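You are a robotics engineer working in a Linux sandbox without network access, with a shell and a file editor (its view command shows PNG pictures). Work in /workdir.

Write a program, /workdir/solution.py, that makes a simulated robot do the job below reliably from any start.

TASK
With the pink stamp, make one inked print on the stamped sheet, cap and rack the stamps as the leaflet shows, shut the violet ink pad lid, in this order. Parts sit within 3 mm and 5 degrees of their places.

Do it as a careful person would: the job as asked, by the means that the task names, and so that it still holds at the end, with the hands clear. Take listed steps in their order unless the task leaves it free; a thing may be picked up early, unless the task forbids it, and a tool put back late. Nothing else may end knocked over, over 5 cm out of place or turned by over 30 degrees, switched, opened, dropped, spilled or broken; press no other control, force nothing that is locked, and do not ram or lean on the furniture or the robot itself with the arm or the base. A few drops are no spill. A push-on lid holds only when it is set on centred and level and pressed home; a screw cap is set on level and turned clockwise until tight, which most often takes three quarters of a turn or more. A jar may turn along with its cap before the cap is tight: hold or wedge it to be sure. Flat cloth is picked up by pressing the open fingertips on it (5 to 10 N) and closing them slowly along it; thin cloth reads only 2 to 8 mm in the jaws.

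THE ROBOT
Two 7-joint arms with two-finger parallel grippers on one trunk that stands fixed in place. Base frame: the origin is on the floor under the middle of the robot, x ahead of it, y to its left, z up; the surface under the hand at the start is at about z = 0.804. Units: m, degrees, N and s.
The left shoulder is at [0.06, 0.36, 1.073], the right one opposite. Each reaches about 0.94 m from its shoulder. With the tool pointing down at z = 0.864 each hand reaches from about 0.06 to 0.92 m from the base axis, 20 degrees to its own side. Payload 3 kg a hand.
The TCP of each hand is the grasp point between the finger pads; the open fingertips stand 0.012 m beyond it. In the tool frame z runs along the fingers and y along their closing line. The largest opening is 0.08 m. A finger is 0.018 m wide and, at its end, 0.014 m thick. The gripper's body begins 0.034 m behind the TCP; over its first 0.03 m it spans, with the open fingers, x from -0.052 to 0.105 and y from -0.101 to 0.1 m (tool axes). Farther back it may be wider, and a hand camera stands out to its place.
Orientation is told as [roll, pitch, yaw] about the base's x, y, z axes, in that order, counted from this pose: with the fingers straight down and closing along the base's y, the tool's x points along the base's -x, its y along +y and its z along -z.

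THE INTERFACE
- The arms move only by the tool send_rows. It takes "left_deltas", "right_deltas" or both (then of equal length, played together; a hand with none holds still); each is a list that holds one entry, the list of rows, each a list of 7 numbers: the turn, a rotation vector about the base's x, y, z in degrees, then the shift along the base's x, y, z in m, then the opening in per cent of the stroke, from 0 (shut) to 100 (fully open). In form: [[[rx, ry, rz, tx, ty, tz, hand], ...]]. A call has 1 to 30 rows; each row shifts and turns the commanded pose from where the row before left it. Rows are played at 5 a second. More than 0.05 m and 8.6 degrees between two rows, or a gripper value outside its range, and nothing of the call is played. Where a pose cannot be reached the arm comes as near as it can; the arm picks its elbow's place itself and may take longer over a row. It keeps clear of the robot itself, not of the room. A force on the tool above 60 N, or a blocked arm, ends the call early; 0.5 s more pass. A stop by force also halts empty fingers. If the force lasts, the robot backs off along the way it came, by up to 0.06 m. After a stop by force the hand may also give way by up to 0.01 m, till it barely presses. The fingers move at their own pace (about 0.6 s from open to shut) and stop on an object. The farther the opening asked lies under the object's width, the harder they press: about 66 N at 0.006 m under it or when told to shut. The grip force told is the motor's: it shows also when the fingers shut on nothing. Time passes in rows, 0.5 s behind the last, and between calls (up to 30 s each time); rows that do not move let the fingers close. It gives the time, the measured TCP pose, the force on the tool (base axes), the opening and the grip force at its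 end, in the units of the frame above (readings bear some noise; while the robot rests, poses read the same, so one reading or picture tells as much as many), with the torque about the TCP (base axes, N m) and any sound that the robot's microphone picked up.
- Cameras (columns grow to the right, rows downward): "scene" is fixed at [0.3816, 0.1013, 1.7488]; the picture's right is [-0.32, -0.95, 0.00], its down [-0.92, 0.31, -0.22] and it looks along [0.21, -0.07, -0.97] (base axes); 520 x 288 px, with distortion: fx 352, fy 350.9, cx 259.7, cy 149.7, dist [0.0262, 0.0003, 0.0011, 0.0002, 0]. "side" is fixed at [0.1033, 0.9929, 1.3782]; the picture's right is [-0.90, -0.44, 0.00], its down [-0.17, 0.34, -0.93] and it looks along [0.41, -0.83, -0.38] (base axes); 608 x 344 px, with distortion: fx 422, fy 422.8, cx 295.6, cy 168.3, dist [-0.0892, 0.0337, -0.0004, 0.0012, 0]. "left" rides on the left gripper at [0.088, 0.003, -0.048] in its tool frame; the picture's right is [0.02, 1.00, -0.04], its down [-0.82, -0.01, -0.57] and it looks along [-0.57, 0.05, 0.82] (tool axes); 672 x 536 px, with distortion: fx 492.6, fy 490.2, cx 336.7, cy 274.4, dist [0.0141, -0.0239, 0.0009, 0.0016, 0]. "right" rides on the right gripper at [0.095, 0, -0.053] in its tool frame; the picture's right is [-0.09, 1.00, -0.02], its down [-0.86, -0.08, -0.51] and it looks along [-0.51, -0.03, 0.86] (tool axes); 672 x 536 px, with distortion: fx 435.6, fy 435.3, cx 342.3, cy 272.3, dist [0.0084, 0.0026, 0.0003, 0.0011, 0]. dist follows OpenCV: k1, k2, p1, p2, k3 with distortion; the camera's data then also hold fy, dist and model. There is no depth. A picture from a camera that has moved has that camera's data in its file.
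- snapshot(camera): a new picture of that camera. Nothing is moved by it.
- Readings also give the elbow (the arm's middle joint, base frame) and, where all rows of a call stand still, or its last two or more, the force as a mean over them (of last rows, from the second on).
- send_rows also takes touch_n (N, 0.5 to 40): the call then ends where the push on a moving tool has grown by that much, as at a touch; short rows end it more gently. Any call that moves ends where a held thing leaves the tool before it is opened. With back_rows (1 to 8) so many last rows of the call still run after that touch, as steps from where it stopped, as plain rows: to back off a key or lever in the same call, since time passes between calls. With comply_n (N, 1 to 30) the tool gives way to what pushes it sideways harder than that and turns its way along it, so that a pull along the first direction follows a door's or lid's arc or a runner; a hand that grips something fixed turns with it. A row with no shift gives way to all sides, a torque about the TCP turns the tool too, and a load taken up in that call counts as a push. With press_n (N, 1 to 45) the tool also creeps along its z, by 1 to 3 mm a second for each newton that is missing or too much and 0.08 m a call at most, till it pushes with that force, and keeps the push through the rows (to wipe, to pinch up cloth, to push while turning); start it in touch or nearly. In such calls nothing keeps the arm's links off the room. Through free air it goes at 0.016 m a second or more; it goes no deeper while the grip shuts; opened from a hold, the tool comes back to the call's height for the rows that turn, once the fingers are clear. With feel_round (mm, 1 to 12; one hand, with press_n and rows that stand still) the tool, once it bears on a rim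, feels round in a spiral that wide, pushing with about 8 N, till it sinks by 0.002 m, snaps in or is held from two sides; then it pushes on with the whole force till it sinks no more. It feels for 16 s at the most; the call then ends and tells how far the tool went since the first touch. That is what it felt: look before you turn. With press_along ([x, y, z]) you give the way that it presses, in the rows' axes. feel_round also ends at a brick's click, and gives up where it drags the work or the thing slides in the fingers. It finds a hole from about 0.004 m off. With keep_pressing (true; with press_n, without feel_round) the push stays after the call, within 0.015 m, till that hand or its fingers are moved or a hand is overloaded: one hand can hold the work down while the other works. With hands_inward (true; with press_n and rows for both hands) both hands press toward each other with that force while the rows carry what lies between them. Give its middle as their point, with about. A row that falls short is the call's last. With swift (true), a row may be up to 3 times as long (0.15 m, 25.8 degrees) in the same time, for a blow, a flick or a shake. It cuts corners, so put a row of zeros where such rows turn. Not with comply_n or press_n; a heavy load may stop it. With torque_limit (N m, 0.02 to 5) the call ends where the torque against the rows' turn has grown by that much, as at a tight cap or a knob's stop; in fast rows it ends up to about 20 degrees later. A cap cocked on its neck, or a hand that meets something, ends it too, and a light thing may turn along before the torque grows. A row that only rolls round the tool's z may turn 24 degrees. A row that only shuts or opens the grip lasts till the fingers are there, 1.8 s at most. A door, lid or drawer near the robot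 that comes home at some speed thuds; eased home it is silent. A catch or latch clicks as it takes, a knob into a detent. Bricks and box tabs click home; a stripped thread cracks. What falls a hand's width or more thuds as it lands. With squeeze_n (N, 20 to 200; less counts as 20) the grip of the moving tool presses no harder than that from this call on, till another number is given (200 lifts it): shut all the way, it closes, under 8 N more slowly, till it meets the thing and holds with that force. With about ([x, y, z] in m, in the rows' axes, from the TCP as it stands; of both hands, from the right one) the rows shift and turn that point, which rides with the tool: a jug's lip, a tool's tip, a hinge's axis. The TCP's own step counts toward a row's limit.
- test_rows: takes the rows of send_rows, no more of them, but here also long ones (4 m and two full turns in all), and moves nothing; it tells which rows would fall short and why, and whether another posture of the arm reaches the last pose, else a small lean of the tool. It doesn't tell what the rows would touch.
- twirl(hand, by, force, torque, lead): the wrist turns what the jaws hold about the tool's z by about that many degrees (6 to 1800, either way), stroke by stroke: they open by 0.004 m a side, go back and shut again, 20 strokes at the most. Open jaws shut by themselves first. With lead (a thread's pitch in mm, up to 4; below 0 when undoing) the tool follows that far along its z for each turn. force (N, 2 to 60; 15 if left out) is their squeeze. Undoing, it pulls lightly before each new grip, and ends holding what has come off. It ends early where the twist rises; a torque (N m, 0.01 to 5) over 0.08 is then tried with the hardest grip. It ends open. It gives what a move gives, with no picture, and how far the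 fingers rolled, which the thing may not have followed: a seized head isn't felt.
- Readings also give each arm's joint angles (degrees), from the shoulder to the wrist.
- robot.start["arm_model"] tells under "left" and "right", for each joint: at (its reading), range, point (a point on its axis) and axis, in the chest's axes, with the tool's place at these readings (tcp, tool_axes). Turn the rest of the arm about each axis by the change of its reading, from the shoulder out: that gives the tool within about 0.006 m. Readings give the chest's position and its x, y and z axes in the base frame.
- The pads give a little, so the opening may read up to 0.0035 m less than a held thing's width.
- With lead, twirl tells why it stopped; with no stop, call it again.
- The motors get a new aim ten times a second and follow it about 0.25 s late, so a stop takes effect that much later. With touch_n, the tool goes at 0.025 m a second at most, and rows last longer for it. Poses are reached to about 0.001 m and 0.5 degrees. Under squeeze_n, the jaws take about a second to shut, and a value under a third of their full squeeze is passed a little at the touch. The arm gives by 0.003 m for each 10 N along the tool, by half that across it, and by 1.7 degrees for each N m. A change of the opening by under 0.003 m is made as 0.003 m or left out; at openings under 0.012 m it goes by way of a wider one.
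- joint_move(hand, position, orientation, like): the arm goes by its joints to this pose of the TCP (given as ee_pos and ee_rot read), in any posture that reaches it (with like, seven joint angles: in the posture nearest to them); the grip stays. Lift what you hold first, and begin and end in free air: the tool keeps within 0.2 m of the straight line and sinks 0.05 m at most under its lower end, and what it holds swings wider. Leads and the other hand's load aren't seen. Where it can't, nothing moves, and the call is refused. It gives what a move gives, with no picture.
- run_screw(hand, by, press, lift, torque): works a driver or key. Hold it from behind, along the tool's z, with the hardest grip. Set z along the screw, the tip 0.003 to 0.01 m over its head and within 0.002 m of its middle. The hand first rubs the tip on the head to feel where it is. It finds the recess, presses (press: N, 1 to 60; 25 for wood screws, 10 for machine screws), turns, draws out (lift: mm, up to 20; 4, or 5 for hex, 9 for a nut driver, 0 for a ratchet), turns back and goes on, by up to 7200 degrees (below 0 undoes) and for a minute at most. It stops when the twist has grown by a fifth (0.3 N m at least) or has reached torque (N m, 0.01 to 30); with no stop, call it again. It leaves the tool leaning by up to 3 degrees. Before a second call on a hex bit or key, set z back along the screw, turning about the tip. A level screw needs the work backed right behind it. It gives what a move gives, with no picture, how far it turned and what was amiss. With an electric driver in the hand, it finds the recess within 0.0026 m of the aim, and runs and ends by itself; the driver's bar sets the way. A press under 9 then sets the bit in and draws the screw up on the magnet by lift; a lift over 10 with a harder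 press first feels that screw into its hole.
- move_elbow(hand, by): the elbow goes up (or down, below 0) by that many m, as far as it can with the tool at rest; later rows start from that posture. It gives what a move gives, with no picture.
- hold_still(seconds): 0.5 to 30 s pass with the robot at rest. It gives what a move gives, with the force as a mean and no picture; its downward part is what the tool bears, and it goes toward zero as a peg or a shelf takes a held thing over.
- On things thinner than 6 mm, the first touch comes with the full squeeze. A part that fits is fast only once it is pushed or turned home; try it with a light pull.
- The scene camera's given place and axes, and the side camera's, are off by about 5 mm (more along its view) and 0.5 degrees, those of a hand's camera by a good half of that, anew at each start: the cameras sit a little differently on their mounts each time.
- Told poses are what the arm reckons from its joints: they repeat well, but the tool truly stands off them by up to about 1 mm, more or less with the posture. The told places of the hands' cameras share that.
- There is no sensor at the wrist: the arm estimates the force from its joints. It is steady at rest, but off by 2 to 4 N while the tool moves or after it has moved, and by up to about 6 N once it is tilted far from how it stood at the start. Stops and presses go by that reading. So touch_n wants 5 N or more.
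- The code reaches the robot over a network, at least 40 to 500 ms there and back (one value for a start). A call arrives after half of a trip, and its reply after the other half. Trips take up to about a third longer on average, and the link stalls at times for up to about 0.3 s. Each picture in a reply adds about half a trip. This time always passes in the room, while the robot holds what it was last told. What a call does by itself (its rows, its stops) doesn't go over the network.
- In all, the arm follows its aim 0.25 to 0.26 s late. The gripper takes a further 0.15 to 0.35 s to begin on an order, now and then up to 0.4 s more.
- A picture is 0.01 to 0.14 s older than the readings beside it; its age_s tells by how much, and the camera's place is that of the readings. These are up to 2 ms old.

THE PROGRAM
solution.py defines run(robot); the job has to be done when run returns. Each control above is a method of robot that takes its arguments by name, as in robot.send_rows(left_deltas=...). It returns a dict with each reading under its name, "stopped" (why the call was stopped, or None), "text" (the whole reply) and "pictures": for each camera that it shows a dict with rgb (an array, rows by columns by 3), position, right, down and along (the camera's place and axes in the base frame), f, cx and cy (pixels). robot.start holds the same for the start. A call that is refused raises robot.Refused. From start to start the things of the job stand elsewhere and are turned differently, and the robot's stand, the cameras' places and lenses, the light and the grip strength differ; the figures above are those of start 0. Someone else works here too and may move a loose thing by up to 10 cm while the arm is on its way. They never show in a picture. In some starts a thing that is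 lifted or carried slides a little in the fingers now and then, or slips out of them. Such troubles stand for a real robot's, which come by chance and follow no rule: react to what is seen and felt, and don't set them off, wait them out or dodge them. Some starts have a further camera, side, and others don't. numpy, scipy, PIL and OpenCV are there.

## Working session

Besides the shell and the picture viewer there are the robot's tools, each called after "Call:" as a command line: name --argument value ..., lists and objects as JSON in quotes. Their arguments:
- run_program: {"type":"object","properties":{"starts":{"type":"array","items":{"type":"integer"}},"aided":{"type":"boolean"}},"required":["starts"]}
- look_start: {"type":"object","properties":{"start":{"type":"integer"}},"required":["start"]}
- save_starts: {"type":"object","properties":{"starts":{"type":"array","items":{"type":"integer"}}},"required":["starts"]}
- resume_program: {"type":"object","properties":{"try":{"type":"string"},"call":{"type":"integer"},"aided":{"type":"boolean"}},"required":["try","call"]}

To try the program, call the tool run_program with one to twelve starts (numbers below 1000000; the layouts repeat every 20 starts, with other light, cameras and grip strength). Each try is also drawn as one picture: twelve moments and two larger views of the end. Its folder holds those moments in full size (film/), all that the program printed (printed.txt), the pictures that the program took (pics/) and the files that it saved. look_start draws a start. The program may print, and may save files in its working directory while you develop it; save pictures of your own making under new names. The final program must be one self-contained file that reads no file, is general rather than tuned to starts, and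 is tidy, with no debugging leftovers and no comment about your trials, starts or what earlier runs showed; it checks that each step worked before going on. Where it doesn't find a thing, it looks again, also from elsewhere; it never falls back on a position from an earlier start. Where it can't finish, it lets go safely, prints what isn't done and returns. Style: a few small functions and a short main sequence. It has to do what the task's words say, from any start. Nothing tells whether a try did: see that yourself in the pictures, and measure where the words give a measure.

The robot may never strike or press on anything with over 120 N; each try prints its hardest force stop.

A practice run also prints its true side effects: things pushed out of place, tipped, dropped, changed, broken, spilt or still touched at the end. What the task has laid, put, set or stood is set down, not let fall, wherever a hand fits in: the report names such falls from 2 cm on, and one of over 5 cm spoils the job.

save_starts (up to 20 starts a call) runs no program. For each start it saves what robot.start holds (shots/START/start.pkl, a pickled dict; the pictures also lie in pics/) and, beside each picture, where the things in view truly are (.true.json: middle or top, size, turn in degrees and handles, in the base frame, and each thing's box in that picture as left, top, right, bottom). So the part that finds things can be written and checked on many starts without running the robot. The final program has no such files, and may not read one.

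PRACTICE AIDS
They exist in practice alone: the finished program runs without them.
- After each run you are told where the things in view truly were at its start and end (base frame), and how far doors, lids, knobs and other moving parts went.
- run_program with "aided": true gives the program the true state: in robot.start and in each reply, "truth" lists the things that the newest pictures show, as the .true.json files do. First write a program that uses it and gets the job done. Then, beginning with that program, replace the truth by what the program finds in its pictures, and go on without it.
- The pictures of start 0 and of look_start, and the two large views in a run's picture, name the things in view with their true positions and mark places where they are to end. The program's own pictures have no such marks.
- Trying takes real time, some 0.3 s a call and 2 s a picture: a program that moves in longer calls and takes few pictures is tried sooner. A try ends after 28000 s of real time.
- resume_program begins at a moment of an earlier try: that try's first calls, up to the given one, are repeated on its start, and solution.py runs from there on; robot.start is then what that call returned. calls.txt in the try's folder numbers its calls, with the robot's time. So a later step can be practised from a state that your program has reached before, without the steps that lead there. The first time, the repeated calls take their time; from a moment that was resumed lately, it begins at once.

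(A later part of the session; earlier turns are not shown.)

View /workdir/v/sceneall.png

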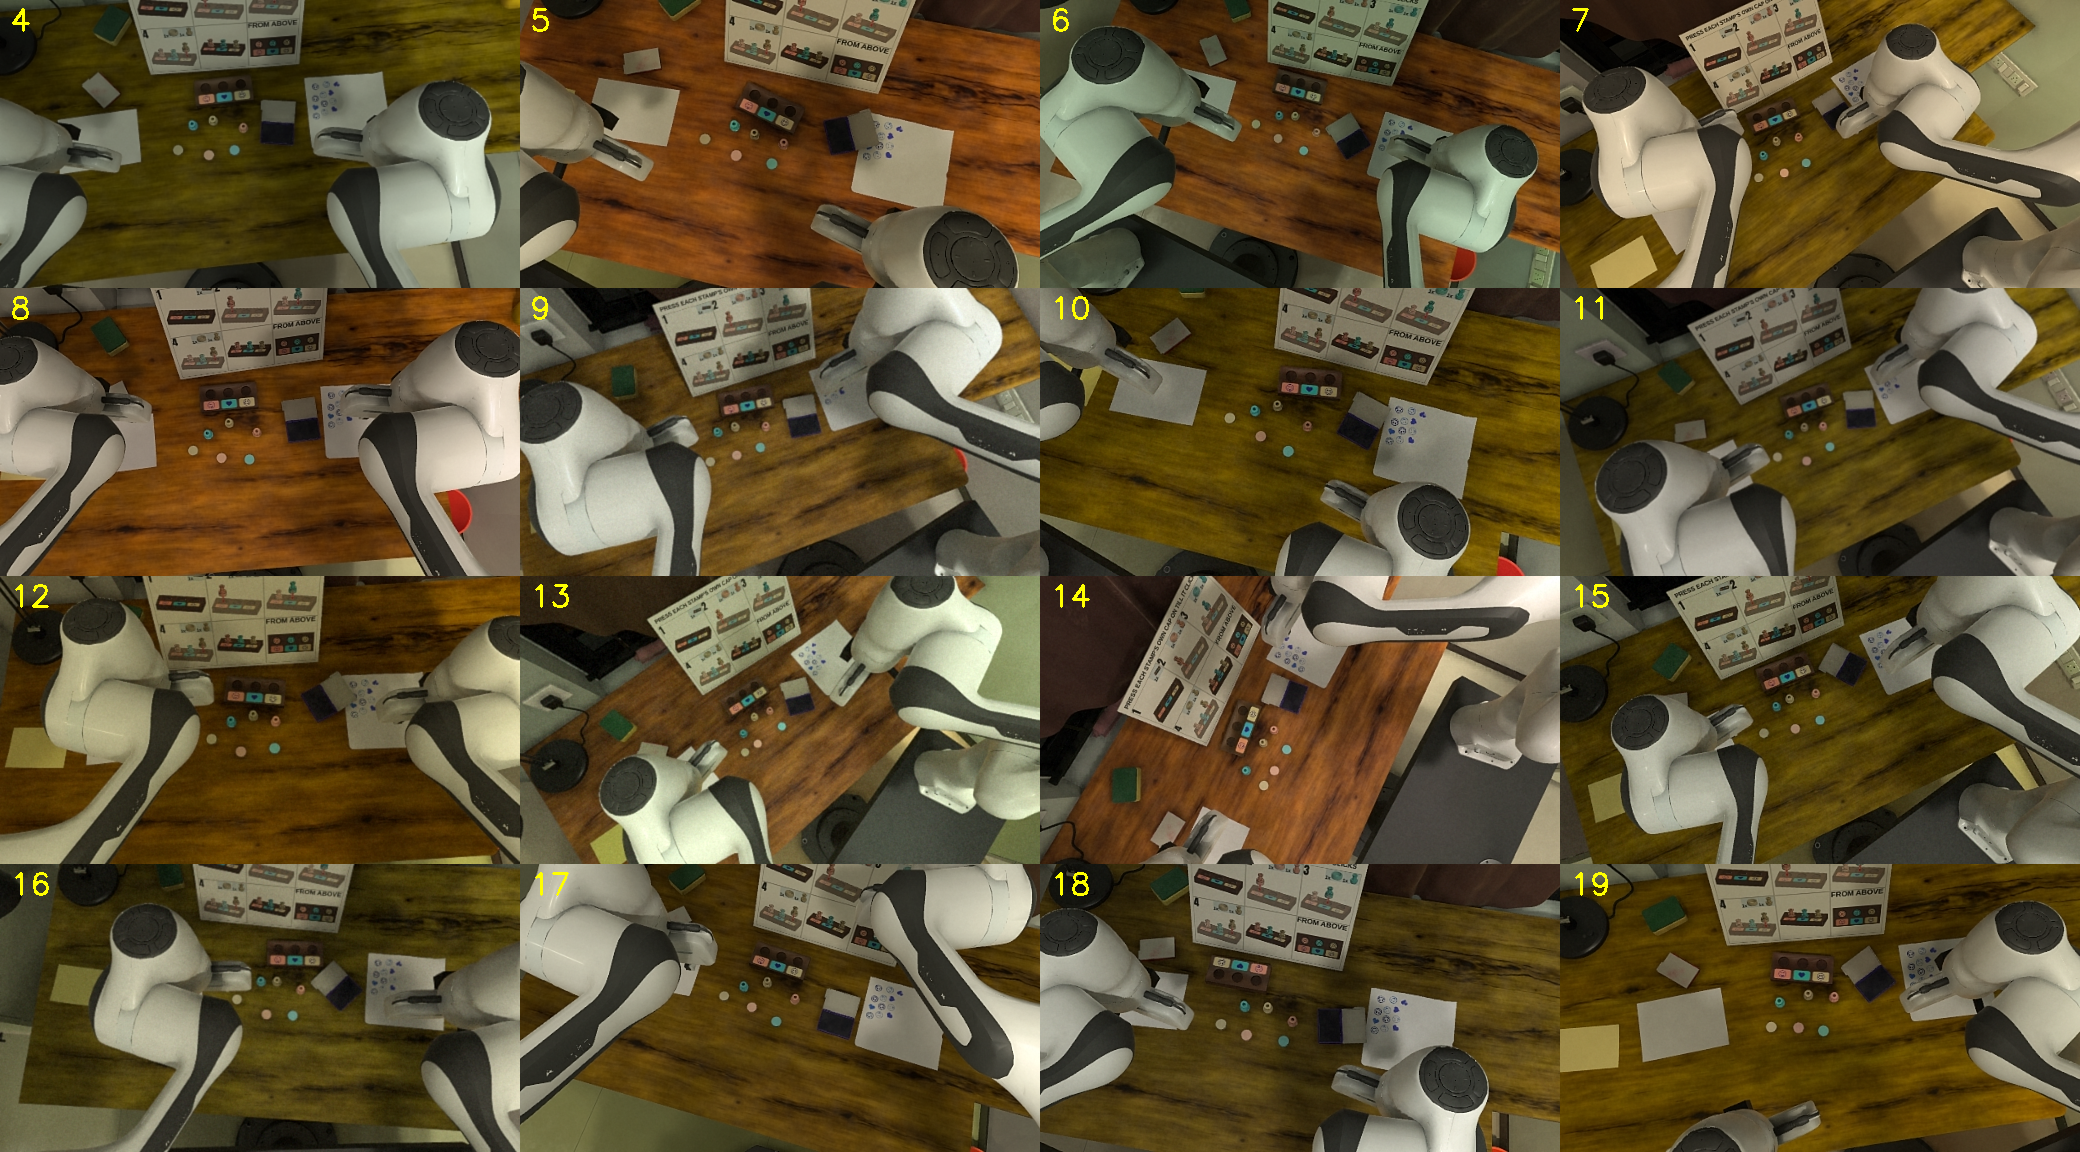

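```bash
cd /workdir; mkdir -p dev; cat > dev/lib0.py <<'E'
import numpy as np, cv2, pickle, json
from scipy.spatial.transform import Rotation as Rot
DOWN = np.diag([-1.,1.,-1.])
class Arm:
    def __init__(s, robot, side):
        s.robot=robot; s.side=side; s.last=robot.start; s.grip=100*min(1,robot.start[side+'_opening']/0.08)
    @property
    def pos(s): return np.array(s.last[s.side+'_ee_pos'])
    @property
    def rot(s): return Rot.from_euler('xyz', s.last[s.side+'_ee_rot'], degrees=True)
    @property
    def force(s): return np.array(s.last[s.side+'_ft_force'])
    def send(s, rows, **kw):
        s.last=s.robot.send_rows(**{s.side+'_deltas':[[[float(v) for v in r] for r in rows]]}, **kw)
        return s.last
    def rows(s,pos,rot=None,grip=None,step=0.045,turn=8):
        if grip is not None: s.grip=grip
        d=np.array(pos)-s.pos
        rv=np.zeros(3) if rot is None else (rot*s.rot.inv()).as_rotvec(degrees=True)
        n=int(max(1,np.ceil(np.linalg.norm(d)/step),np.ceil(np.linalg.norm(rv)/turn)))
        return [[*(rv/n),*(d/n),s.grip]]*n
    def move(s,pos,rot=None,grip=None,step=0.045,turn=8,**kw):
        rows=s.rows(pos,rot,grip,step,turn)
        for i in range(0,len(rows),30):
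            r=s.send(rows[i:i+30],**kw)
            if r['stopped']: break
        return r
    def rep(s,tag=''):
        l=s.last;h=s.side
        print(tag,'t',l['time_s'],l[h+'_ee_pos'],l[h+'_ee_rot'],'F',l[h+'_ft_force'],'T',l[h+'_torque'],'o',l[h+'_opening'],l[h+'_gripper_force'],'stop',l['stopped'],[ (k,l[k]) for k in l if 'sound' in k or 'heard' in k])
def E(r=0,p=0,y=0): return Rot.from_euler('xyz',[r,p,y],degrees=True)
def cam_in_tool(robot,side):
    st=robot.start;p=st['pictures'][side]
    R=Rot.from_euler('xyz',st[side+'_ee_rot'],degrees=True)
    return R.inv().apply(p['position']-np.array(st[side+'_ee_pos'])), R.inv().apply(p['along'])
def look_at(arm,target,dist,rot):
    c,a=cam_in_tool(arm.robot,arm.side)
    pos=np.array(target)-rot.apply(c+a*dist)
    r=arm.move(pos,rot)
    arm.rep('look %s'%np.round(pos,4))
    return r
E
cat dev/lib0.py > solution.py; cat >> solution.py <<'E'
def run(robot):
    T={t['name']:t for t in robot.start['truth']} if isinstance(robot.start['truth'],list) else None
    print(robot.start['truth'] if T is None else list(T))
    R=Arm(robot,'right');L=Arm(robot,'left')
    r=L.move([0.45,0.45,1.15])
    print(r['text']); print(r.keys(), r['pictures'].keys())
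    lf=np.array(T['stamp stand leaflet']['centre'])
    look_at(R,lf,0.36,E(0,-25,0)); r=robot.snapshot(camera='right'); print(r['text'],r.keys())
    look_at(R,lf+[0,-0.12,0],0.24,E(0,-25,0)); robot.snapshot(camera='right')
    look_at(R,lf+[0,0.08,0],0.24,E(0,-25,0)); robot.snapshot(camera='right')
    look_at(R,T['cream stamp']['centre'],0.3,E(0,0,0)); robot.snapshot(camera='right')
    look_at(R,T['wooden stamp stand']['centre'],0.18,E(0,0,0)); robot.snapshot(camera='right')
    look_at(R,T['pink stamp']['centre'],0.13,E(0,0,0)); robot.snapshot(camera='right')
    look_at(R,T['pink stamp cap']['centre'],0.13,E(0,0,0)); robot.snapshot(camera='right')
    look_at(R,T['pink stamp cap']['centre'],0.25,E(0,28,0)); robot.snapshot(camera='right')
    look_at(R,T['violet ink pad lid']['pivot'],0.17,E(0,0,0)); robot.snapshot(camera='right')
    look_at(R,T['violet ink pad lid']['pivot'],0.17,E(0,-20,57)); robot.snapshot(camera='right')
E
```

```text
(no output)
```

Call:
run_program --starts '[0]' --aided true

```text
start 0: the program ran to its end; ended at 25 s after 21 calls; force stops 0; side effects: none; picture: runs/002_start0/film.png
truly, at the start (base frame, m): pink stamp middle [0.615, 0.032, 0.82], turned -66.0 degrees; stamped sheet middle [0.626, -0.27, 0.805], its own corners [[0.533, -0.16, 0.807], [0.519, -0.372, 0.805], [0.724, -0.383, 0.808], [0.732, -0.168, 0.805]], 100% lying open; wooden stamp stand middle [0.699, 0.096, 0.816], turned -105.0 degrees; teal stamp middle [0.644, 0.137, 0.82], turned 71.0 degrees; cream stamp middle [0.629, 0.085, 0.82], turned 82.0 degrees; pink stamp cap middle [0.558, 0.133, 0.81], turned -86.0 degrees; teal stamp cap middle [0.554, 0.045, 0.81], turned -99.0 degrees; cream stamp cap middle [0.594, 0.2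, 0.81], turned -103.0 degrees; violet ink pad lid middle [0.639, -0.13, 0.814], turned to 173.4 degrees (shut 0.0, open 178.0); violet ink pad middle [0.588, -0.098, 0.809], turned -123.0 degrees; blank white sheet middle [0.625, 0.403, 0.805], its own corners [[0.548, 0.506, 0.807], [0.554, 0.297, 0.808], [0.702, 0.301, 0.805], [0.696, 0.511, 0.805]], 100% lying open; stamp stand leaflet middle [0.871, 0.048, 0.931], turned -88.0 degrees; red ink pad lid middle [0.763, 0.39, 0.816], turned to -0.0 degrees (shut 0.0, open 178.0); red ink pad middle [0.763, 0.389, 0.809], turned -86.0 degrees
truly, at the end (base frame, m): pink stamp middle [0.615, 0.032, 0.82], turned -66.0 degrees; stamped sheet middle [0.626, -0.27, 0.805], its own corners [[0.533, -0.16, 0.807], [0.519, -0.372, 0.805], [0.724, -0.383, 0.808], [0.732, -0.168, 0.805]], 100% lying open; wooden stamp stand middle [0.699, 0.096, 0.816], turned -105.0 degrees; teal stamp middle [0.644, 0.137, 0.82], turned 71.0 degrees; cream stamp middle [0.629, 0.085, 0.82], turned 82.0 degrees; pink stamp cap middle [0.558, 0.133, 0.81], turned -86.0 degrees; teal stamp cap middle [0.554, 0.045, 0.81], turned -99.0 degrees; cream stamp cap middle [0.594, 0.2, 0.81], turned -103.0 degrees; violet ink pad lid middle [0.639, -0.13, 0.814], turned to 173.4 degrees (shut 0.0, open 178.0); violet ink pad middle [0.588, -0.098, 0.809], turned -123.0 degrees; stamp stand leaflet middle [0.871, 0.048, 0.931], turned -88.0 degrees; blank white sheet middle [0.625, 0.403, 0.805], its own corners [[0.548, 0.506, 0.807], [0.554, 0.297, 0.808], [0.702, 0.301, 0.805], [0.696, 0.511, 0.805]], 100% lying open; yellow slip middle [0.605, 0.634, 0.805], its own corners [[0.56, 0.712, 0.807], [0.546, 0.565, 0.805], [0.651, 0.556, 0.808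], [0.664, 0.703, 0.805]], 100% lying open
truly, parts that move: violet ink pad lid turns from 0 (shut) to 178 (open) degrees: 173.4 at the start, 173.4 to 173.4 on the way, 173.4 at the end; red ink pad lid turns from 0 (shut) to 178 (open) degrees: -0 at the start, -0 to -0 on the way, -0 at the end
 angles: [-5.3, -29.2, -6.6, 135.9, -3.2, 73.0, -10.3]
left_elbow: [-0.0232, 0.362, 1.389]
right_ee_pos: [0.6105, -0.1768, 1.0596]
right_ee_rot: [0.0, 0.0, 0.0]
right_ft_force: [0.3, 1.5, -1.3]
right_torque: [-0.11, 0.01, -0.01]
right_opening: 0.08
right_gripper_force: 0.0
right_joint angles: [13.2, 6.1, 5.4, 112.6, -0.6, 61.4, 18.9]
right_elbow: [0.171, -0.3261, 1.3779]
left joints allow a turn about the tool's z of: [250.0, -140.0]
chest position: [0.0001, -0.0001, 1.073]
chest axes: [[1.0, 0.0, -0.0001], [0.0, 1.0, 0.0001], [0.0001, -0.0001, 1.0]]
dict_keys(['stopped', 'text', 'time_s', 'left_ee_pos', 'left_ee_rot', 'left_ft_force', 'left_torque', 'left_opening', 'left_gripper_force', 'left_joint angles', 'left_elbow', 'right_ee_pos', 'right_ee_rot', 'right_ft_force', 'right_torque', 'right_opening', 'right_gripper_force', 'right_joint angles', 'right_elbow', "left joints allow a turn about the tool's z of", 'chest position', 'chest axes', 'truth', 'pictures']) dict_keys([])
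look [0.682  0.059  1.1245] t 3.7 [0.6825, 0.0596, 1.1236] [-0.1, -25.0, 0.0] F [-1.5, 0.2, -3.7] T [-0.01, -0.28, -0.06] o 0.08 0.1 stop None []
taken dict_keys(['stopped', 'text', 'taken', 'truth', 'pictures'])
look [ 0.7812 -0.0644  1.057 ] t 5.5 [0.7808, -0.0649, 1.058] [0.1, -25.0, 0.0] F [0.3, 1.8, -1.7] T [0.01, 0.08, 0.09] o 0.08 0.0 stop None []
look [0.7812 0.1356 1.057 ] t 8.0 [0.7807, 0.1097, 1.0575] [0.1, -25.2, -0.1] F [1.2, 0.3, -1.9] T [-0.06, 0.07, 0.02] o 0.08 0.1 stop None []
look [0.5701 0.0943 1.0237] t 11.1 [0.5699, 0.0947, 1.0226] [0.0, 0.2, 0.2] F [0.3, 0.7, -0.7] T [-0.04, -0.06, 0.03] o 0.08 0.0 stop None []
look [0.7015 0.1019 0.9166] t 13.7 [0.7026, 0.1006, 0.9169] [-0.1, -0.1, -0.3] F [0.3, 0.6, 0.3] T [-0.12, 0.01, 0.0] o 0.08 0.1 stop None []
look [0.643  0.0364 0.8777] t 15.4 [0.6419, 0.0362, 0.8779] [0.2, -0.3, 0.1] F [-0.3, 0.7, -0.2] T [0.02, -0.11, 0.0] o 0.08 0.0 stop None []
look [0.586  0.1374 0.8677] t 17.1 [0.5867, 0.1378, 0.8676] [-0.1, 0.4, 0.1] F [0.0, 2.1, -0.2] T [-0.11, -0.09, -0.06] o 0.08 0.0 stop None []
look [0.6041 0.1409 0.9675] t 19.4 [0.5993, 0.1391, 0.95] [-0.2, 23.2, 0.0] F [-0.1, 0.7, 0.8] T [-0.17, -0.09, -0.06] o 0.08 0.1 stop None []
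look [ 0.6206 -0.1084  0.905 ] t 22.1 [0.6204, -0.1093, 0.905] [0.4, 0.1, 0.1] F [0.5, 1.2, 0.5] T [-0.24, 0.12, -0.02] o 0.08 0.1 stop None []
look [ 0.5951 -0.1314  0.9021] t 24.8 [0.5949, -0.1314, 0.9029] [-0.4, -20.2, 56.9] F [0.9, 0.8, -2.9] T [0.14, -0.03, -0.06] o 0.08 0.0 stop None []
```

```bash
cd /workdir; ls runs/002_start0 runs/002_start0/pics; cat runs/002_start0/calls.txt; cat > dev/mont.py <<'E'
import sys,cv2,numpy as np
# mont.py out cols scale flip files...
out,cols,sc,flip=sys.argv[1],int(sys.argv[2]),float(sys.argv[3]),int(sys.argv[4])
ims=[]
for f in sys.argv[5:]:
    im=cv2.imread(f)
    if flip: im=im[::-1,::-1].copy()
    im=cv2.resize(im,None,fx=sc,fy=sc,interpolation=cv2.INTER_CUBIC if sc>1 else cv2.INTER_AREA)
    cv2.putText(im,'/'.join(f.split('/')[-3:]).replace('pics/',''),(4,14),0,0.45,(0,255,255),1)
    ims.append(im)
h=max(i.shape[0] for i in ims);w=max(i.shape[1] for i in ims)
ims=[cv2.copyMakeBorder(i,0,h-i.shape[0],0,w-i.shape[1],cv2.BORDER_CONSTANT) for i in ims]
while len(ims)%cols: ims.append(np.zeros_like(ims[0]))
cv2.imwrite(out,np.vstack([np.hstack(ims[i:i+cols]) for i in range(0,len(ims),cols)]))
E
F=($(ls runs/002_start0/pics/*right.png)); echo ${F[@]}; python3 dev/mont.py v/a.png 2 1.4 1 ${F[@]:0:4};  python3 dev/mont.py v/b.png 3 1 1 ${F[@]:4:7}
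```

```text
runs/002_start0:
calls.txt
film
film.png
pics
printed.txt
solution.py

runs/002_start0/pics:
000_left.json
000_left.png
000_right.json
000_right.png
000_scene.json
000_scene.png
000_side.json
000_side.png
003_right.json
003_right.png
006_right.json
006_right.png
008_right.json
008_right.png
011_right.json
011_right.png
013_right.json
013_right.png
015_right.json
015_right.png
018_right.json
018_right.png
020_right.json
020_right.png
022_right.json
022_right.png
025_right.json
025_right.png
1 1.6 s send_rows
2 3.7 s send_rows
3 3.9 s snapshot
4 5.5 s send_rows
5 5.7 s snapshot
6 8.0 s send_rows
7 8.2 s snapshot
8 11.1 s send_rows
9 11.4 s snapshot
10 13.7 s send_rows
11 13.9 s snapshot
12 15.4 s send_rows
13 15.6 s snapshot
14 17.1 s send_rows
15 17.4 s snapshot
16 19.4 s send_rows
17 19.6 s snapshot
18 22.1 s send_rows
19 22.4 s snapshot
20 24.8 s send_rows
21 25.0 s snapshot
runs/002_start0/pics/000_right.png runs/002_start0/pics/003_right.png runs/002_start0/pics/006_right.png runs/002_start0/pics/008_right.png runs/002_start0/pics/011_right.png runs/002_start0/pics/013_right.png runs/002_start0/pics/015_right.png runs/002_start0/pics/018_right.png runs/002_start0/pics/020_right.png runs/002_start0/pics/022_right.png runs/002_start0/pics/025_right.png
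```

View /workdir/v/a.png

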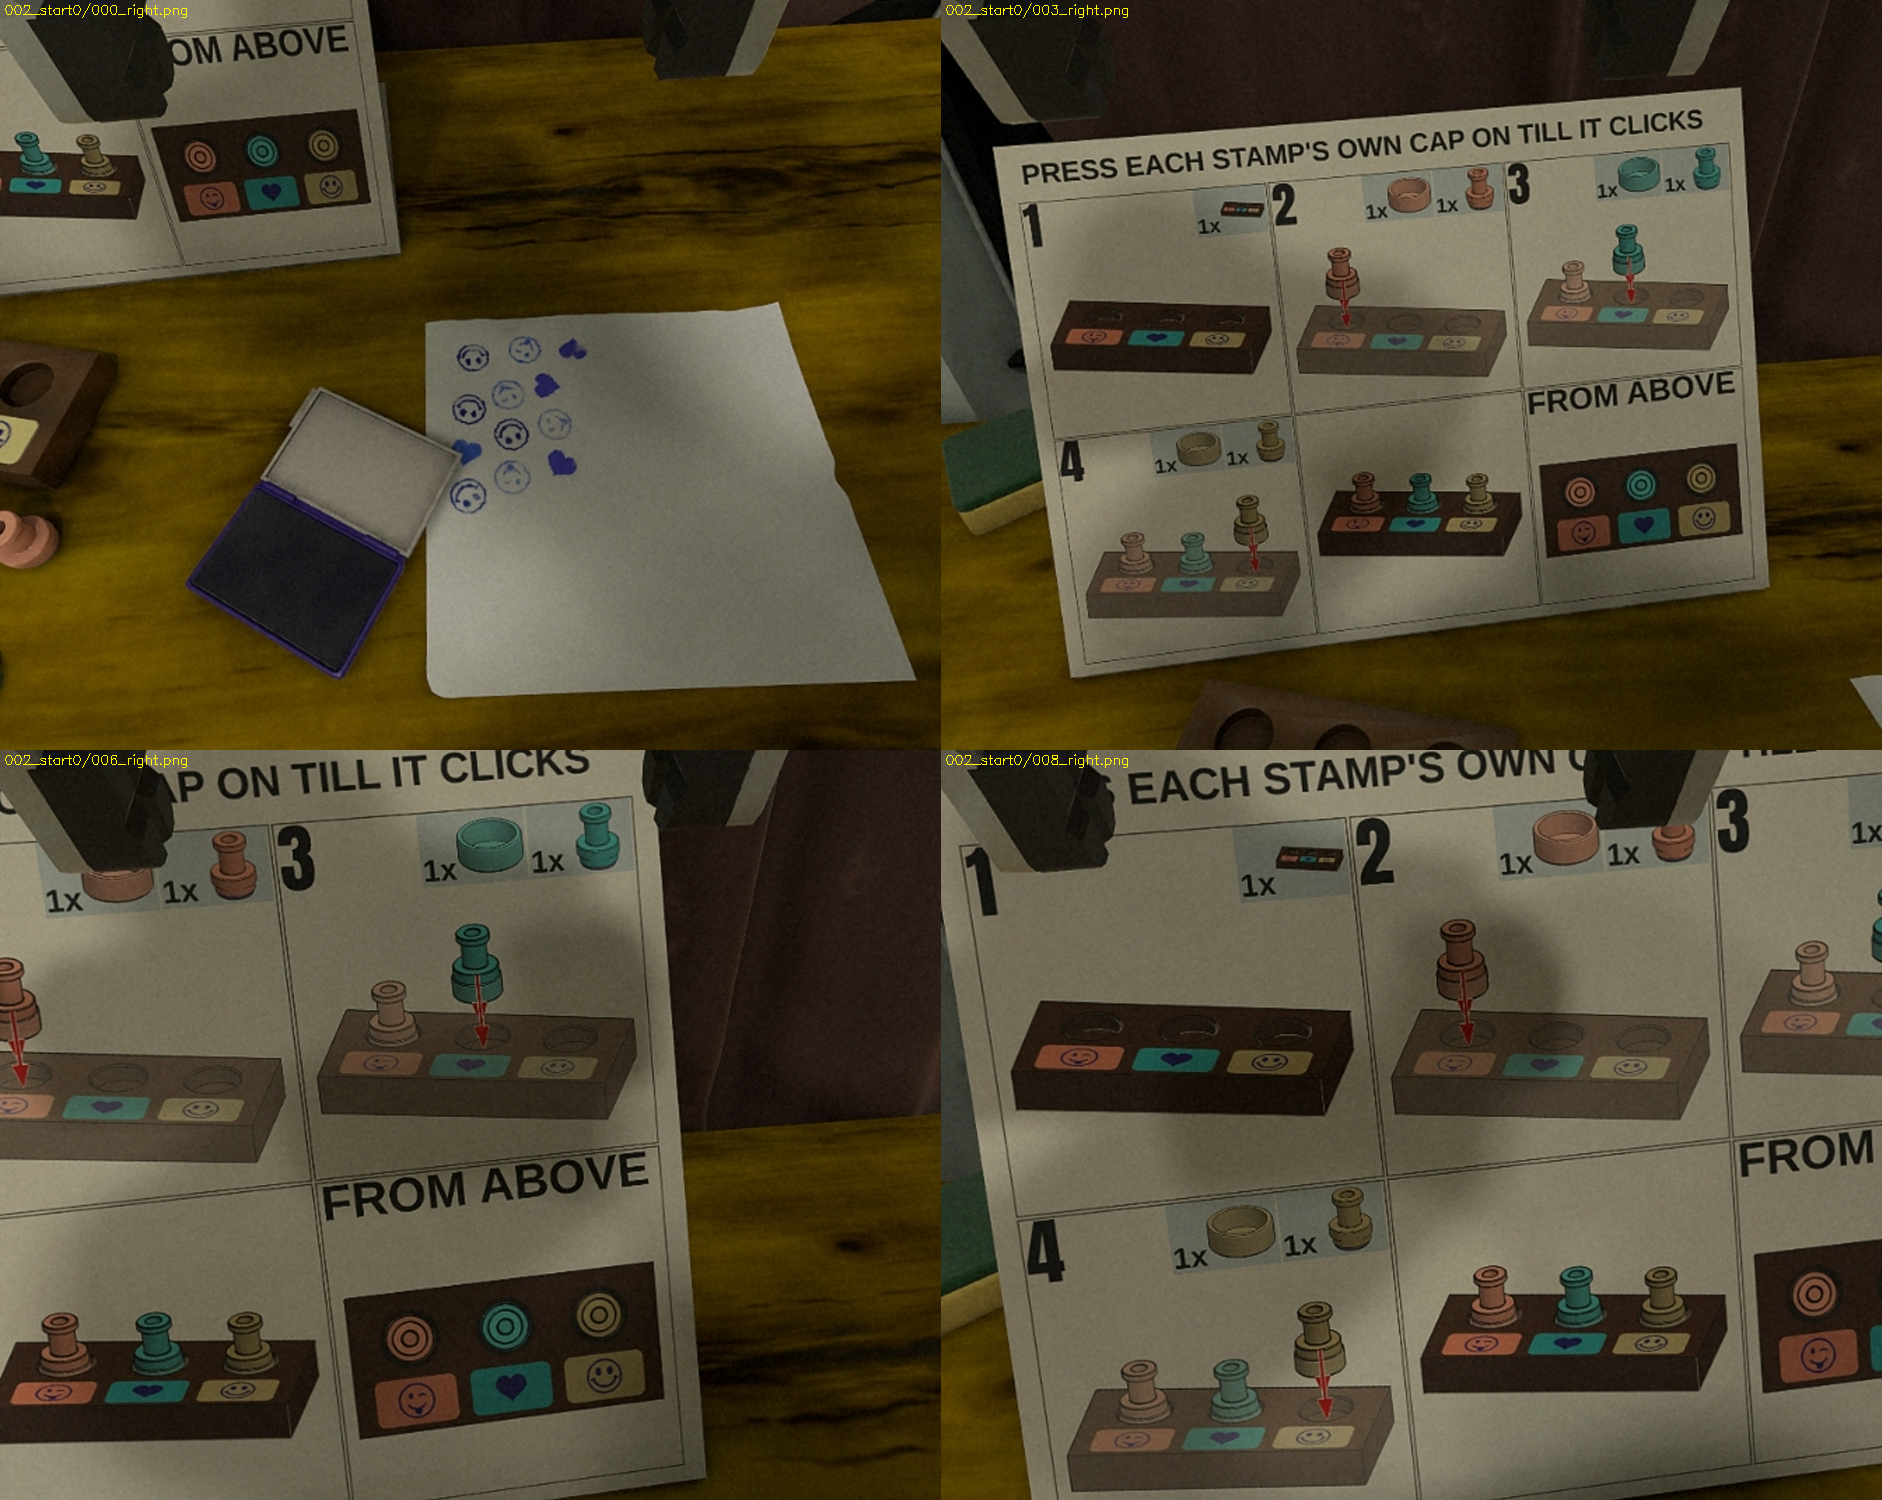

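View /workdir/v/b.png

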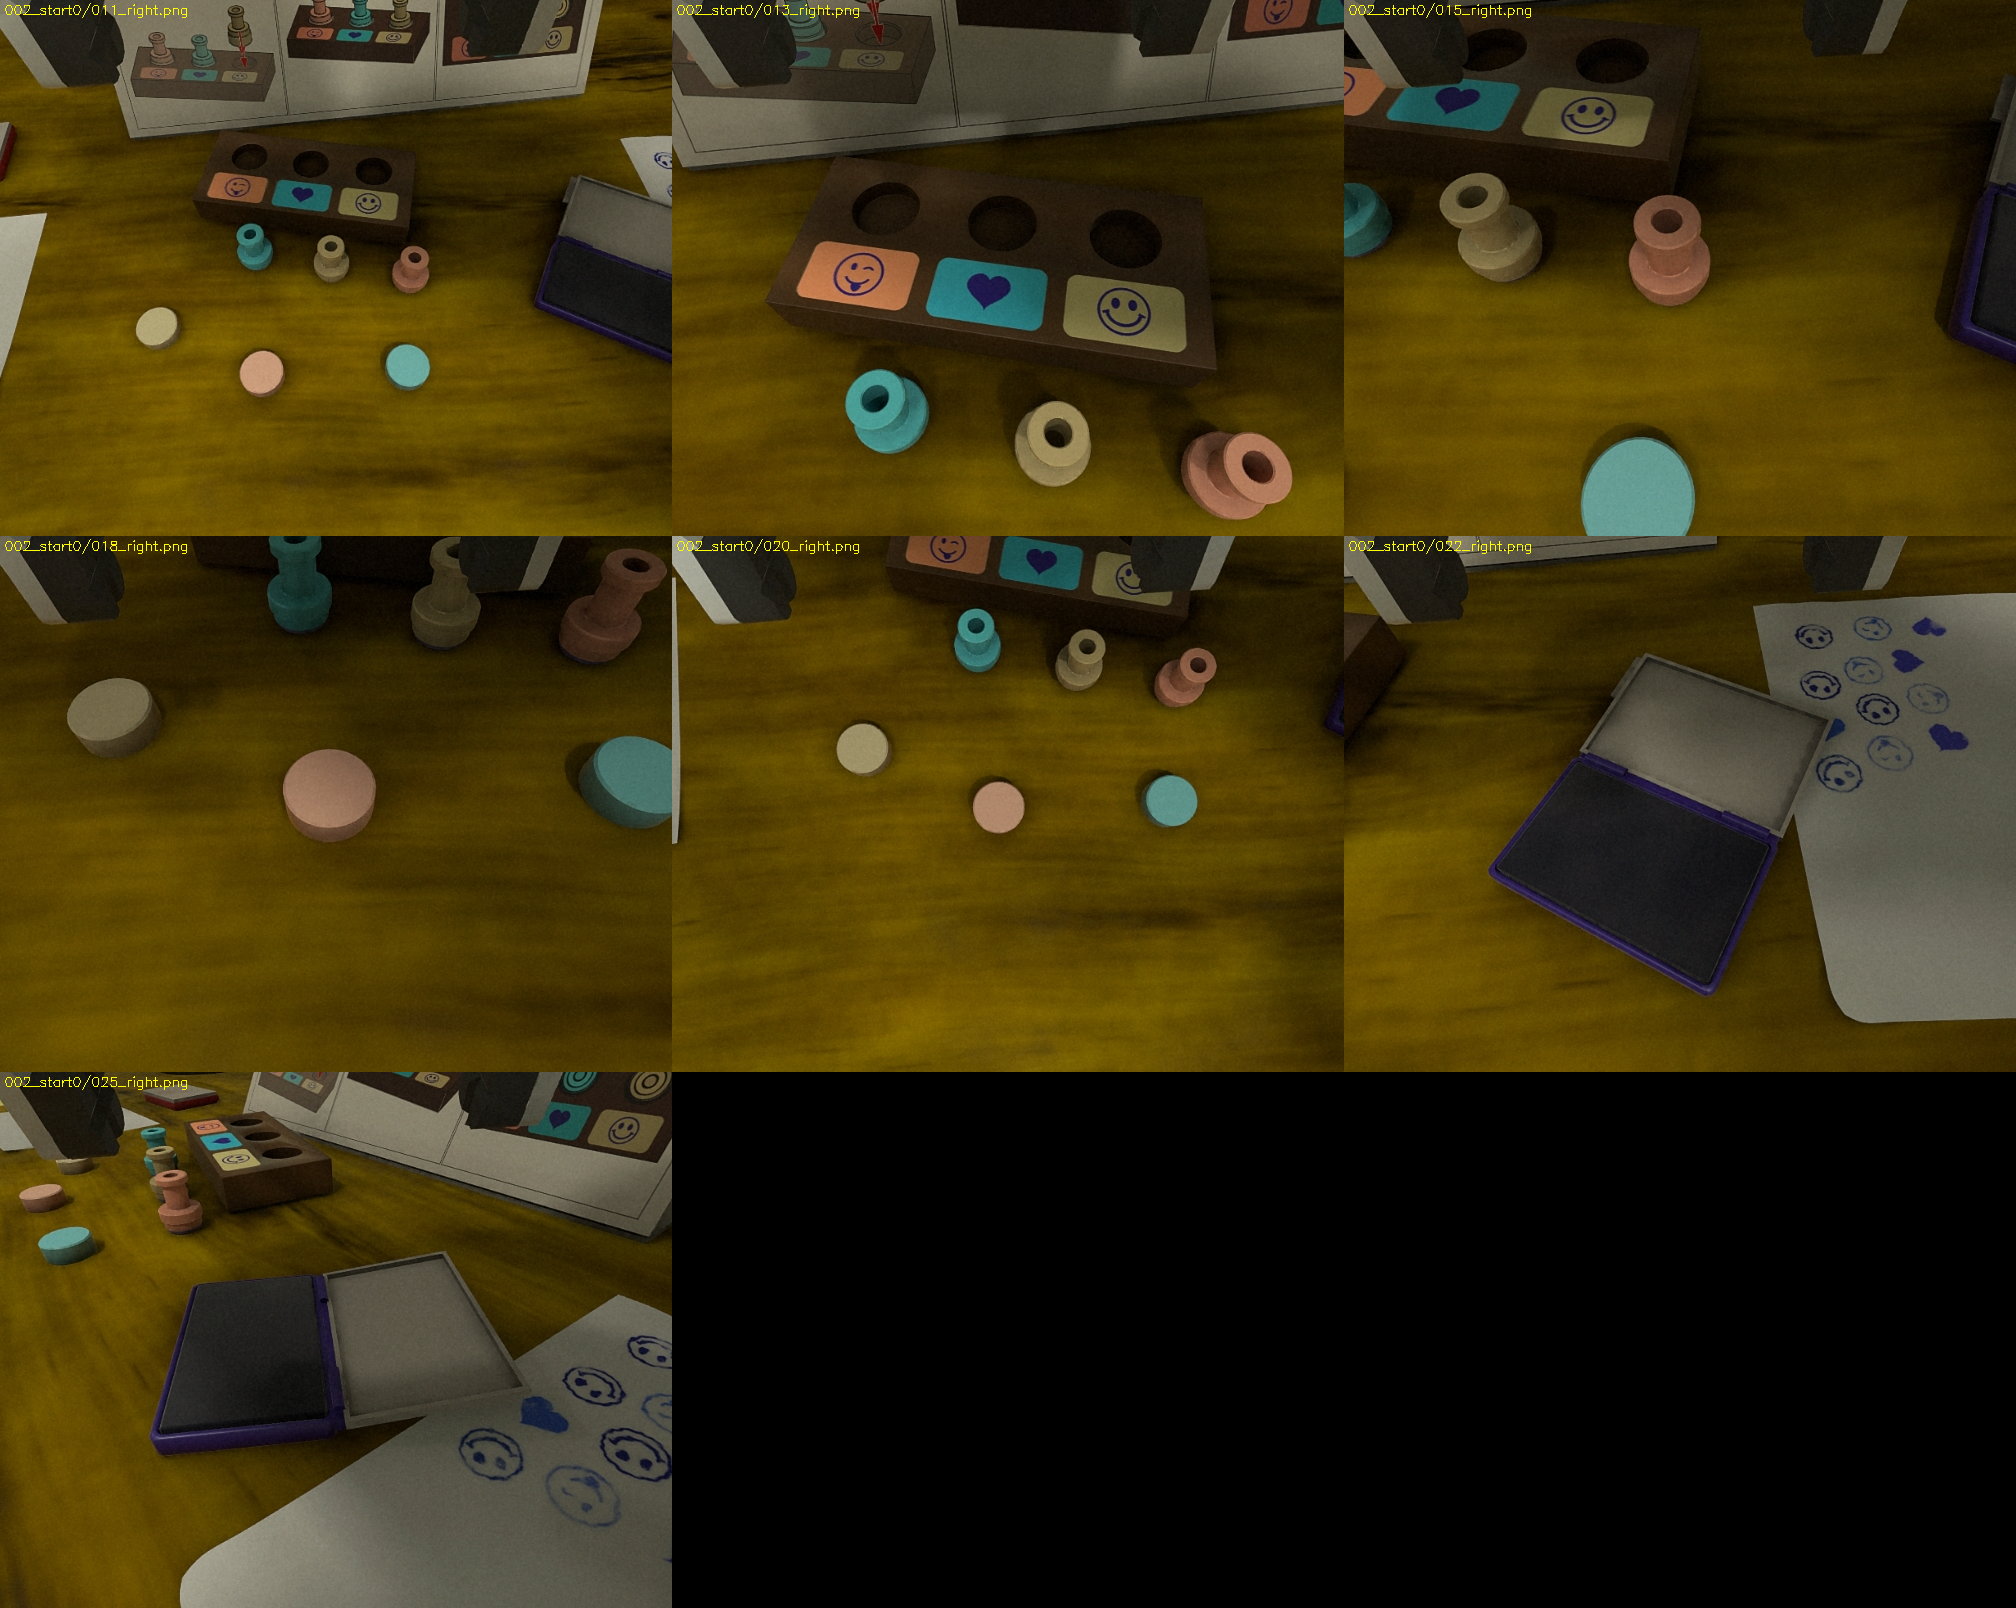

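```bash
cd /workdir; cat >> dev/lib0.py <<'E'
def truth(r): return {t['name']:t for t in r['truth']}
def show(r,*names):
    T=truth(r)
    for n in names:
        t=T.get(n)
        print('    ',n,t and {k:t[k] for k in t if k in('centre','yaw','tilt','now','foot_top_z')})
def extra(r):
    return [l for l in r['text'].split('\n') if not l.startswith(('left','right','chest','time_s'))]
def hold(a,n=2,grip=None,**kw):
    if grip is not None: a.grip=grip
    return a.send([[0,0,0,0,0,0,a.grip]]*n,**kw)
def fine(a,pos,rot,**kw):
    a.move(pos,rot,**kw); hold(a,1); return a.move(pos,rot)
E
cat dev/lib0.py > solution.py; cat >> solution.py <<'E'
def run(robot):
    T=truth(robot.start)
    R=Arm(robot,'right');L=Arm(robot,'left')
    z0=T['pink stamp']['foot_top_z'][0]
    s=np.array(T['pink stamp']['centre']); s[2]=z0
    R.move(s+[0,0,0.08],E(),50); R.rep('above'); hold(R,1); R.rep('h'); hold(R,1);R.rep('h')
    print('target',s+[0,0,0.08])
    R.move(s+[0,0,0.08],E());R.rep('fix');hold(R,1);R.rep('h')
    R.move(s+[0,0,0.032],E(),step=0.015);R.rep('down'); robot.snapshot(camera='right')
    r=hold(R,1,0);R.rep('grip');print(extra(r))
    r=R.move(s+[0,0,0.08],E(),step=0.02);R.rep('lift');show(robot.snapshot(camera='right'),'pink stamp')
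    p=np.array(T['violet ink pad']['centre']);p[2]=z0
    fine(R,p+[0,0,0.08],E());R.move(p+[0,0,0.052],E(),step=0.015);hold(R,3);R.rep('over pad')
    r=R.move(p+[0,0,0.036],step=0.002,touch_n=6);R.rep('touch');print(extra(r))
    r=hold(R,5,press_n=12);R.rep('press');print(extra(r));show(robot.snapshot(camera='right'),'pink stamp','violet ink pad')
    R.move(p+[0,0,0.08],E(),step=0.015);R.rep('up');show(robot.snapshot(camera='right'),'pink stamp','violet ink pad')
    p=np.array(T['stamped sheet']['centre']);p[2]=z0
    fine(R,p+[0,0,0.08],E());R.move(p+[0,0,0.042],E(),step=0.015);hold(R,3);R.rep('over sheet')
    r=R.move(p+[0,0,0.026],step=0.002,touch_n=6);R.rep('touch');print(extra(r))
    r=hold(R,5,press_n=15);R.rep('press');print(extra(r));show(robot.snapshot(camera='right'),'pink stamp')
    R.move(p+[0,0,0.08],E(),step=0.015);R.rep('up');show(robot.snapshot(camera='right'),'pink stamp')
    M=np.array([0.5,0,z0+0.2])
    R.move(M+[0,-0.2,0],E());fine(R,M+[0,-0.12,0],E(90,0,0));R.rep('mate')
    c=np.array(T['pink stamp cap']['centre']);c[2]=z0
    L.last=R.last
    fine(L,c+[0,0,0.06],E(),grip=55);L.rep('above cap')
    L.move(c+[0,0,0.02],E(),step=0.015);hold(L,2);L.rep('near')
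    r=L.move(c+[0,0,0.006],step=0.001,touch_n=5);L.rep('touch');print(extra(r))
    L.move(c+[0,0,0.0135],E());L.rep('ready');robot.snapshot(camera='left')
    r=hold(L,1,0);L.rep('grip');print(extra(r))
    L.move(c+[0,0,0.08],E(),step=0.02);L.rep('lift');show(robot.snapshot(camera='left'),'pink stamp cap')
    L.move(M+[0,0.15,0],E());RL=E(0,90,0)*E(-90,0,0)
    L.move(M+[0,0.1,0],E(-90,0,0));L.rep('m')
    fine(L,M+[0,0.012,0],RL);L.rep('mate')
    fine(R,M+[0,-0.06,0],E(90,0,0));R.rep('mate')
    print(R.last['text'])
    for c in ['left','right','scene','side']: r=robot.snapshot(camera=c)
    show(r,'pink stamp','pink stamp cap')
    fine(R,M+[0,-0.04,0],E(90,0,0));R.rep('mate')
    for c in ['left','right']: r=robot.snapshot(camera=c)
    show(r,'pink stamp','pink stamp cap')
    for i in range(24):
        r=R.send([[0,0,0,0,0.0015,0,0],[0]*7,[0]*7]);R.rep('push');L.last=r;print('      L',L.pos,L.force,extra(r))
        if i%3==0: show(robot.snapshot(camera='right'),'pink stamp','pink stamp cap')
        if abs(R.force[1])>42 or 'click' in r['text']: break
    for c in ['left','right']: r=robot.snapshot(camera=c)
    show(r,'pink stamp','pink stamp cap')
E
```

```text
(no output)
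```

Call:
run_program --starts '[0]' --aided true

```text
start 0: the program ran to its end; ended at 109 s after 96 calls; force stops 0; side effects: stamp pink is still touched; stamp pink/cap is still touched; picture: runs/003_start0/film.png
truly, at the start (base frame, m): pink stamp middle [0.615, 0.032, 0.82], turned -66.0 degrees; stamped sheet middle [0.626, -0.27, 0.805], its own corners [[0.533, -0.16, 0.807], [0.519, -0.372, 0.805], [0.724, -0.383, 0.808], [0.732, -0.168, 0.805]], 100% lying open; wooden stamp stand middle [0.699, 0.096, 0.816], turned -105.0 degrees; teal stamp middle [0.644, 0.137, 0.82], turned 71.0 degrees; cream stamp middle [0.629, 0.085, 0.82], turned 82.0 degrees; pink stamp cap middle [0.558, 0.133, 0.81], turned -86.0 degrees; teal stamp cap middle [0.554, 0.045, 0.81], turned -99.0 degrees; cream stamp cap middle [0.594, 0.2, 0.81], turned -103.0 degrees; violet ink pad lid middle [0.639, -0.13, 0.814], turned to 173.4 degrees (shut 0.0, open 178.0); violet ink pad middle [0.588, -0.098, 0.809], turned -123.0 degrees; blank white sheet middle [0.625, 0.403, 0.805], its own corners [[0.548, 0.506, 0.807], [0.554, 0.297, 0.808], [0.702, 0.301, 0.805], [0.696, 0.511, 0.805]], 100% lying open; stamp stand leaflet middle [0.871, 0.048, 0.931], turned -88.0 degrees; red ink pad lid middle [0.763, 0.39, 0.816], turned to -0.0 degrees (shut 0.0, open 178.0); red ink pad middle [0.763, 0.389, 0.809], turned -86.0 degrees
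truly, at the end (base frame, m): pink stamp middle [0.505, -0.002, 1.003], turned -1.0 degrees; stamped sheet middle [0.626, -0.27, 0.805], its own corners [[0.533, -0.16, 0.807], [0.519, -0.372, 0.805], [0.724, -0.383, 0.808], [0.732, -0.168, 0.805]], 100% lying open; wooden stamp stand middle [0.699, 0.096, 0.816], turned -105.0 degrees; teal stamp middle [0.644, 0.137, 0.82], turned 71.0 degrees; cream stamp middle [0.629, 0.085, 0.82], turned 82.0 degrees; pink stamp cap middle [0.504, 0.019, 1.002], turned 1.0 degrees; teal stamp cap middle [0.554, 0.045, 0.81], turned -99.0 degrees; cream stamp cap middle [0.594, 0.2, 0.81], turned -103.0 degrees; violet ink pad lid middle [0.639, -0.13, 0.813], turned to 173.6 degrees (shut 0.0, open 178.0); violet ink pad middle [0.588, -0.098, 0.809], turned -123.0 degrees; stamp stand leaflet middle [0.871, 0.048, 0.931], turned -88.0 degrees; blank white sheet middle [0.625, 0.403, 0.805], its own corners [[0.548, 0.506, 0.807], [0.554, 0.297, 0.808], [0.702, 0.301, 0.805], [0.696, 0.511, 0.805]], 100% lying open
truly, parts that move: violet ink pad lid turns from 0 (shut) to 178 (open) degrees: 173.4 at the start, 173.4 to 173.6 on the way, 173.6 at the end; red ink pad lid turns from 0 (shut) to 178 (open) degrees: -0 at the start, -0 to -0 on the way, -0 at the end
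19 0.0192 1.0035] [ 2.4 14.7  5.5] []
push t 97.0 [0.5022, -0.0237, 1.0033] [90.1, 0.0, -0.6] F [0.6, -16.5, -5.0] T [0.53, -0.29, -0.35] o 0.0145 66.1 stop None []
      L [0.5024 0.0205 1.0035] [ 2.3 15.1  4.5] []
     pink stamp {'centre': [0.503, -0.008, 1.004], 'yaw': -1.0, 'tilt': 90, 'foot_top_z': [0.988, 1.019]}
     pink stamp cap {'centre': [0.502, 0.013, 1.003], 'yaw': 1.0, 'tilt': 91, 'foot_top_z': [0.989, 1.017]}
push t 98.7 [0.5024, -0.0233, 1.0032] [90.1, 0.0, -0.7] F [1.6, -18.8, -5.5] T [0.77, -0.47, -0.19] o 0.0145 66.1 stop None []
      L [0.5025 0.0209 1.0034] [ 2.5 17.3  4.4] []
push t 100.0 [0.5029, -0.0224, 1.0031] [90.1, 0.0, -0.7] F [0.5, -20.5, -5.5] T [0.79, -0.39, -0.25] o 0.0145 65.6 stop None []
      L [0.5029 0.0217 1.003 ] [ 3.1 17.8  3.6] []
push t 101.3 [0.5031, -0.0216, 1.0032] [90.2, 0.0, -0.7] F [1.4, -22.4, -4.1] T [0.77, -0.36, -0.17] o 0.0145 66.2 stop None []
      L [0.5033 0.0225 1.003 ] [ 4.  19.   2.8] []
     pink stamp {'centre': [0.504, -0.005, 1.003], 'yaw': -1.0, 'tilt': 90, 'foot_top_z': [0.987, 1.019]}
     pink stamp cap {'centre': [0.503, 0.016, 1.003], 'yaw': 1.0, 'tilt': 91, 'foot_top_z': [0.989, 1.017]}
push t 103.0 [0.5031, -0.0209, 1.0027] [90.2, 0.0, -0.8] F [1.1, -23.4, -5.5] T [0.66, -0.34, -0.19] o 0.0145 66.2 stop None []
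      L [0.5033 0.0234 1.003 ] [ 3.6 21.4  3.7] []
push t 104.3 [0.5033, -0.0199, 1.0031] [90.3, 0.0, -0.8] F [0.3, -25.7, -3.4] T [0.71, -0.34, -0.21] o 0.0145 65.7 stop None []
      L [0.5038 0.0243 1.0026] [ 4.  23.   2.2] []
push t 105.6 [0.5033, -0.0194, 1.003] [90.3, 0.0, -0.9] F [0.2, -25.7, -4.8] T [0.66, -0.27, -0.24] o 0.0145 65.9 stop None []
      L [0.5038 0.0248 1.0025] [ 4.  24.3  2.7] []
     pink stamp {'centre': [0.505, -0.003, 1.003], 'yaw': -1.0, 'tilt': 90, 'foot_top_z': [0.987, 1.019]}
     pink stamp cap {'centre': [0.504, 0.018, 1.002], 'yaw': 1.0, 'tilt': 91, 'foot_top_z': [0.988, 1.017]}
push t 107.3 [0.5038, -0.0186, 1.003] [90.3, 0.0, -0.9] F [0.2, -27.3, -3.0] T [0.67, -0.29, -0.16] o 0.0145 65.5 stop None []
      L [0.5039 0.0256 1.0025] [ 4.1 26.   1.5] []
push t 108.6 [0.5037, -0.0181, 1.003] [90.4, 0.0, -0.9] F [1.5, -28.8, -4.3] T [0.56, -0.31, -0.19] o 0.0145 66.2 stop None []
      L [0.5041 0.0262 1.0024] [ 3.  27.4  3.4] []
     pink stamp {'centre': [0.505, -0.002, 1.003], 'yaw': -1.0, 'tilt': 90, 'foot_top_z': [0.987, 1.019]}
     pink stamp cap {'centre': [0.504, 0.019, 1.002], 'yaw': 1.0, 'tilt': 91, 'foot_top_z': [0.988, 1.017]}
```

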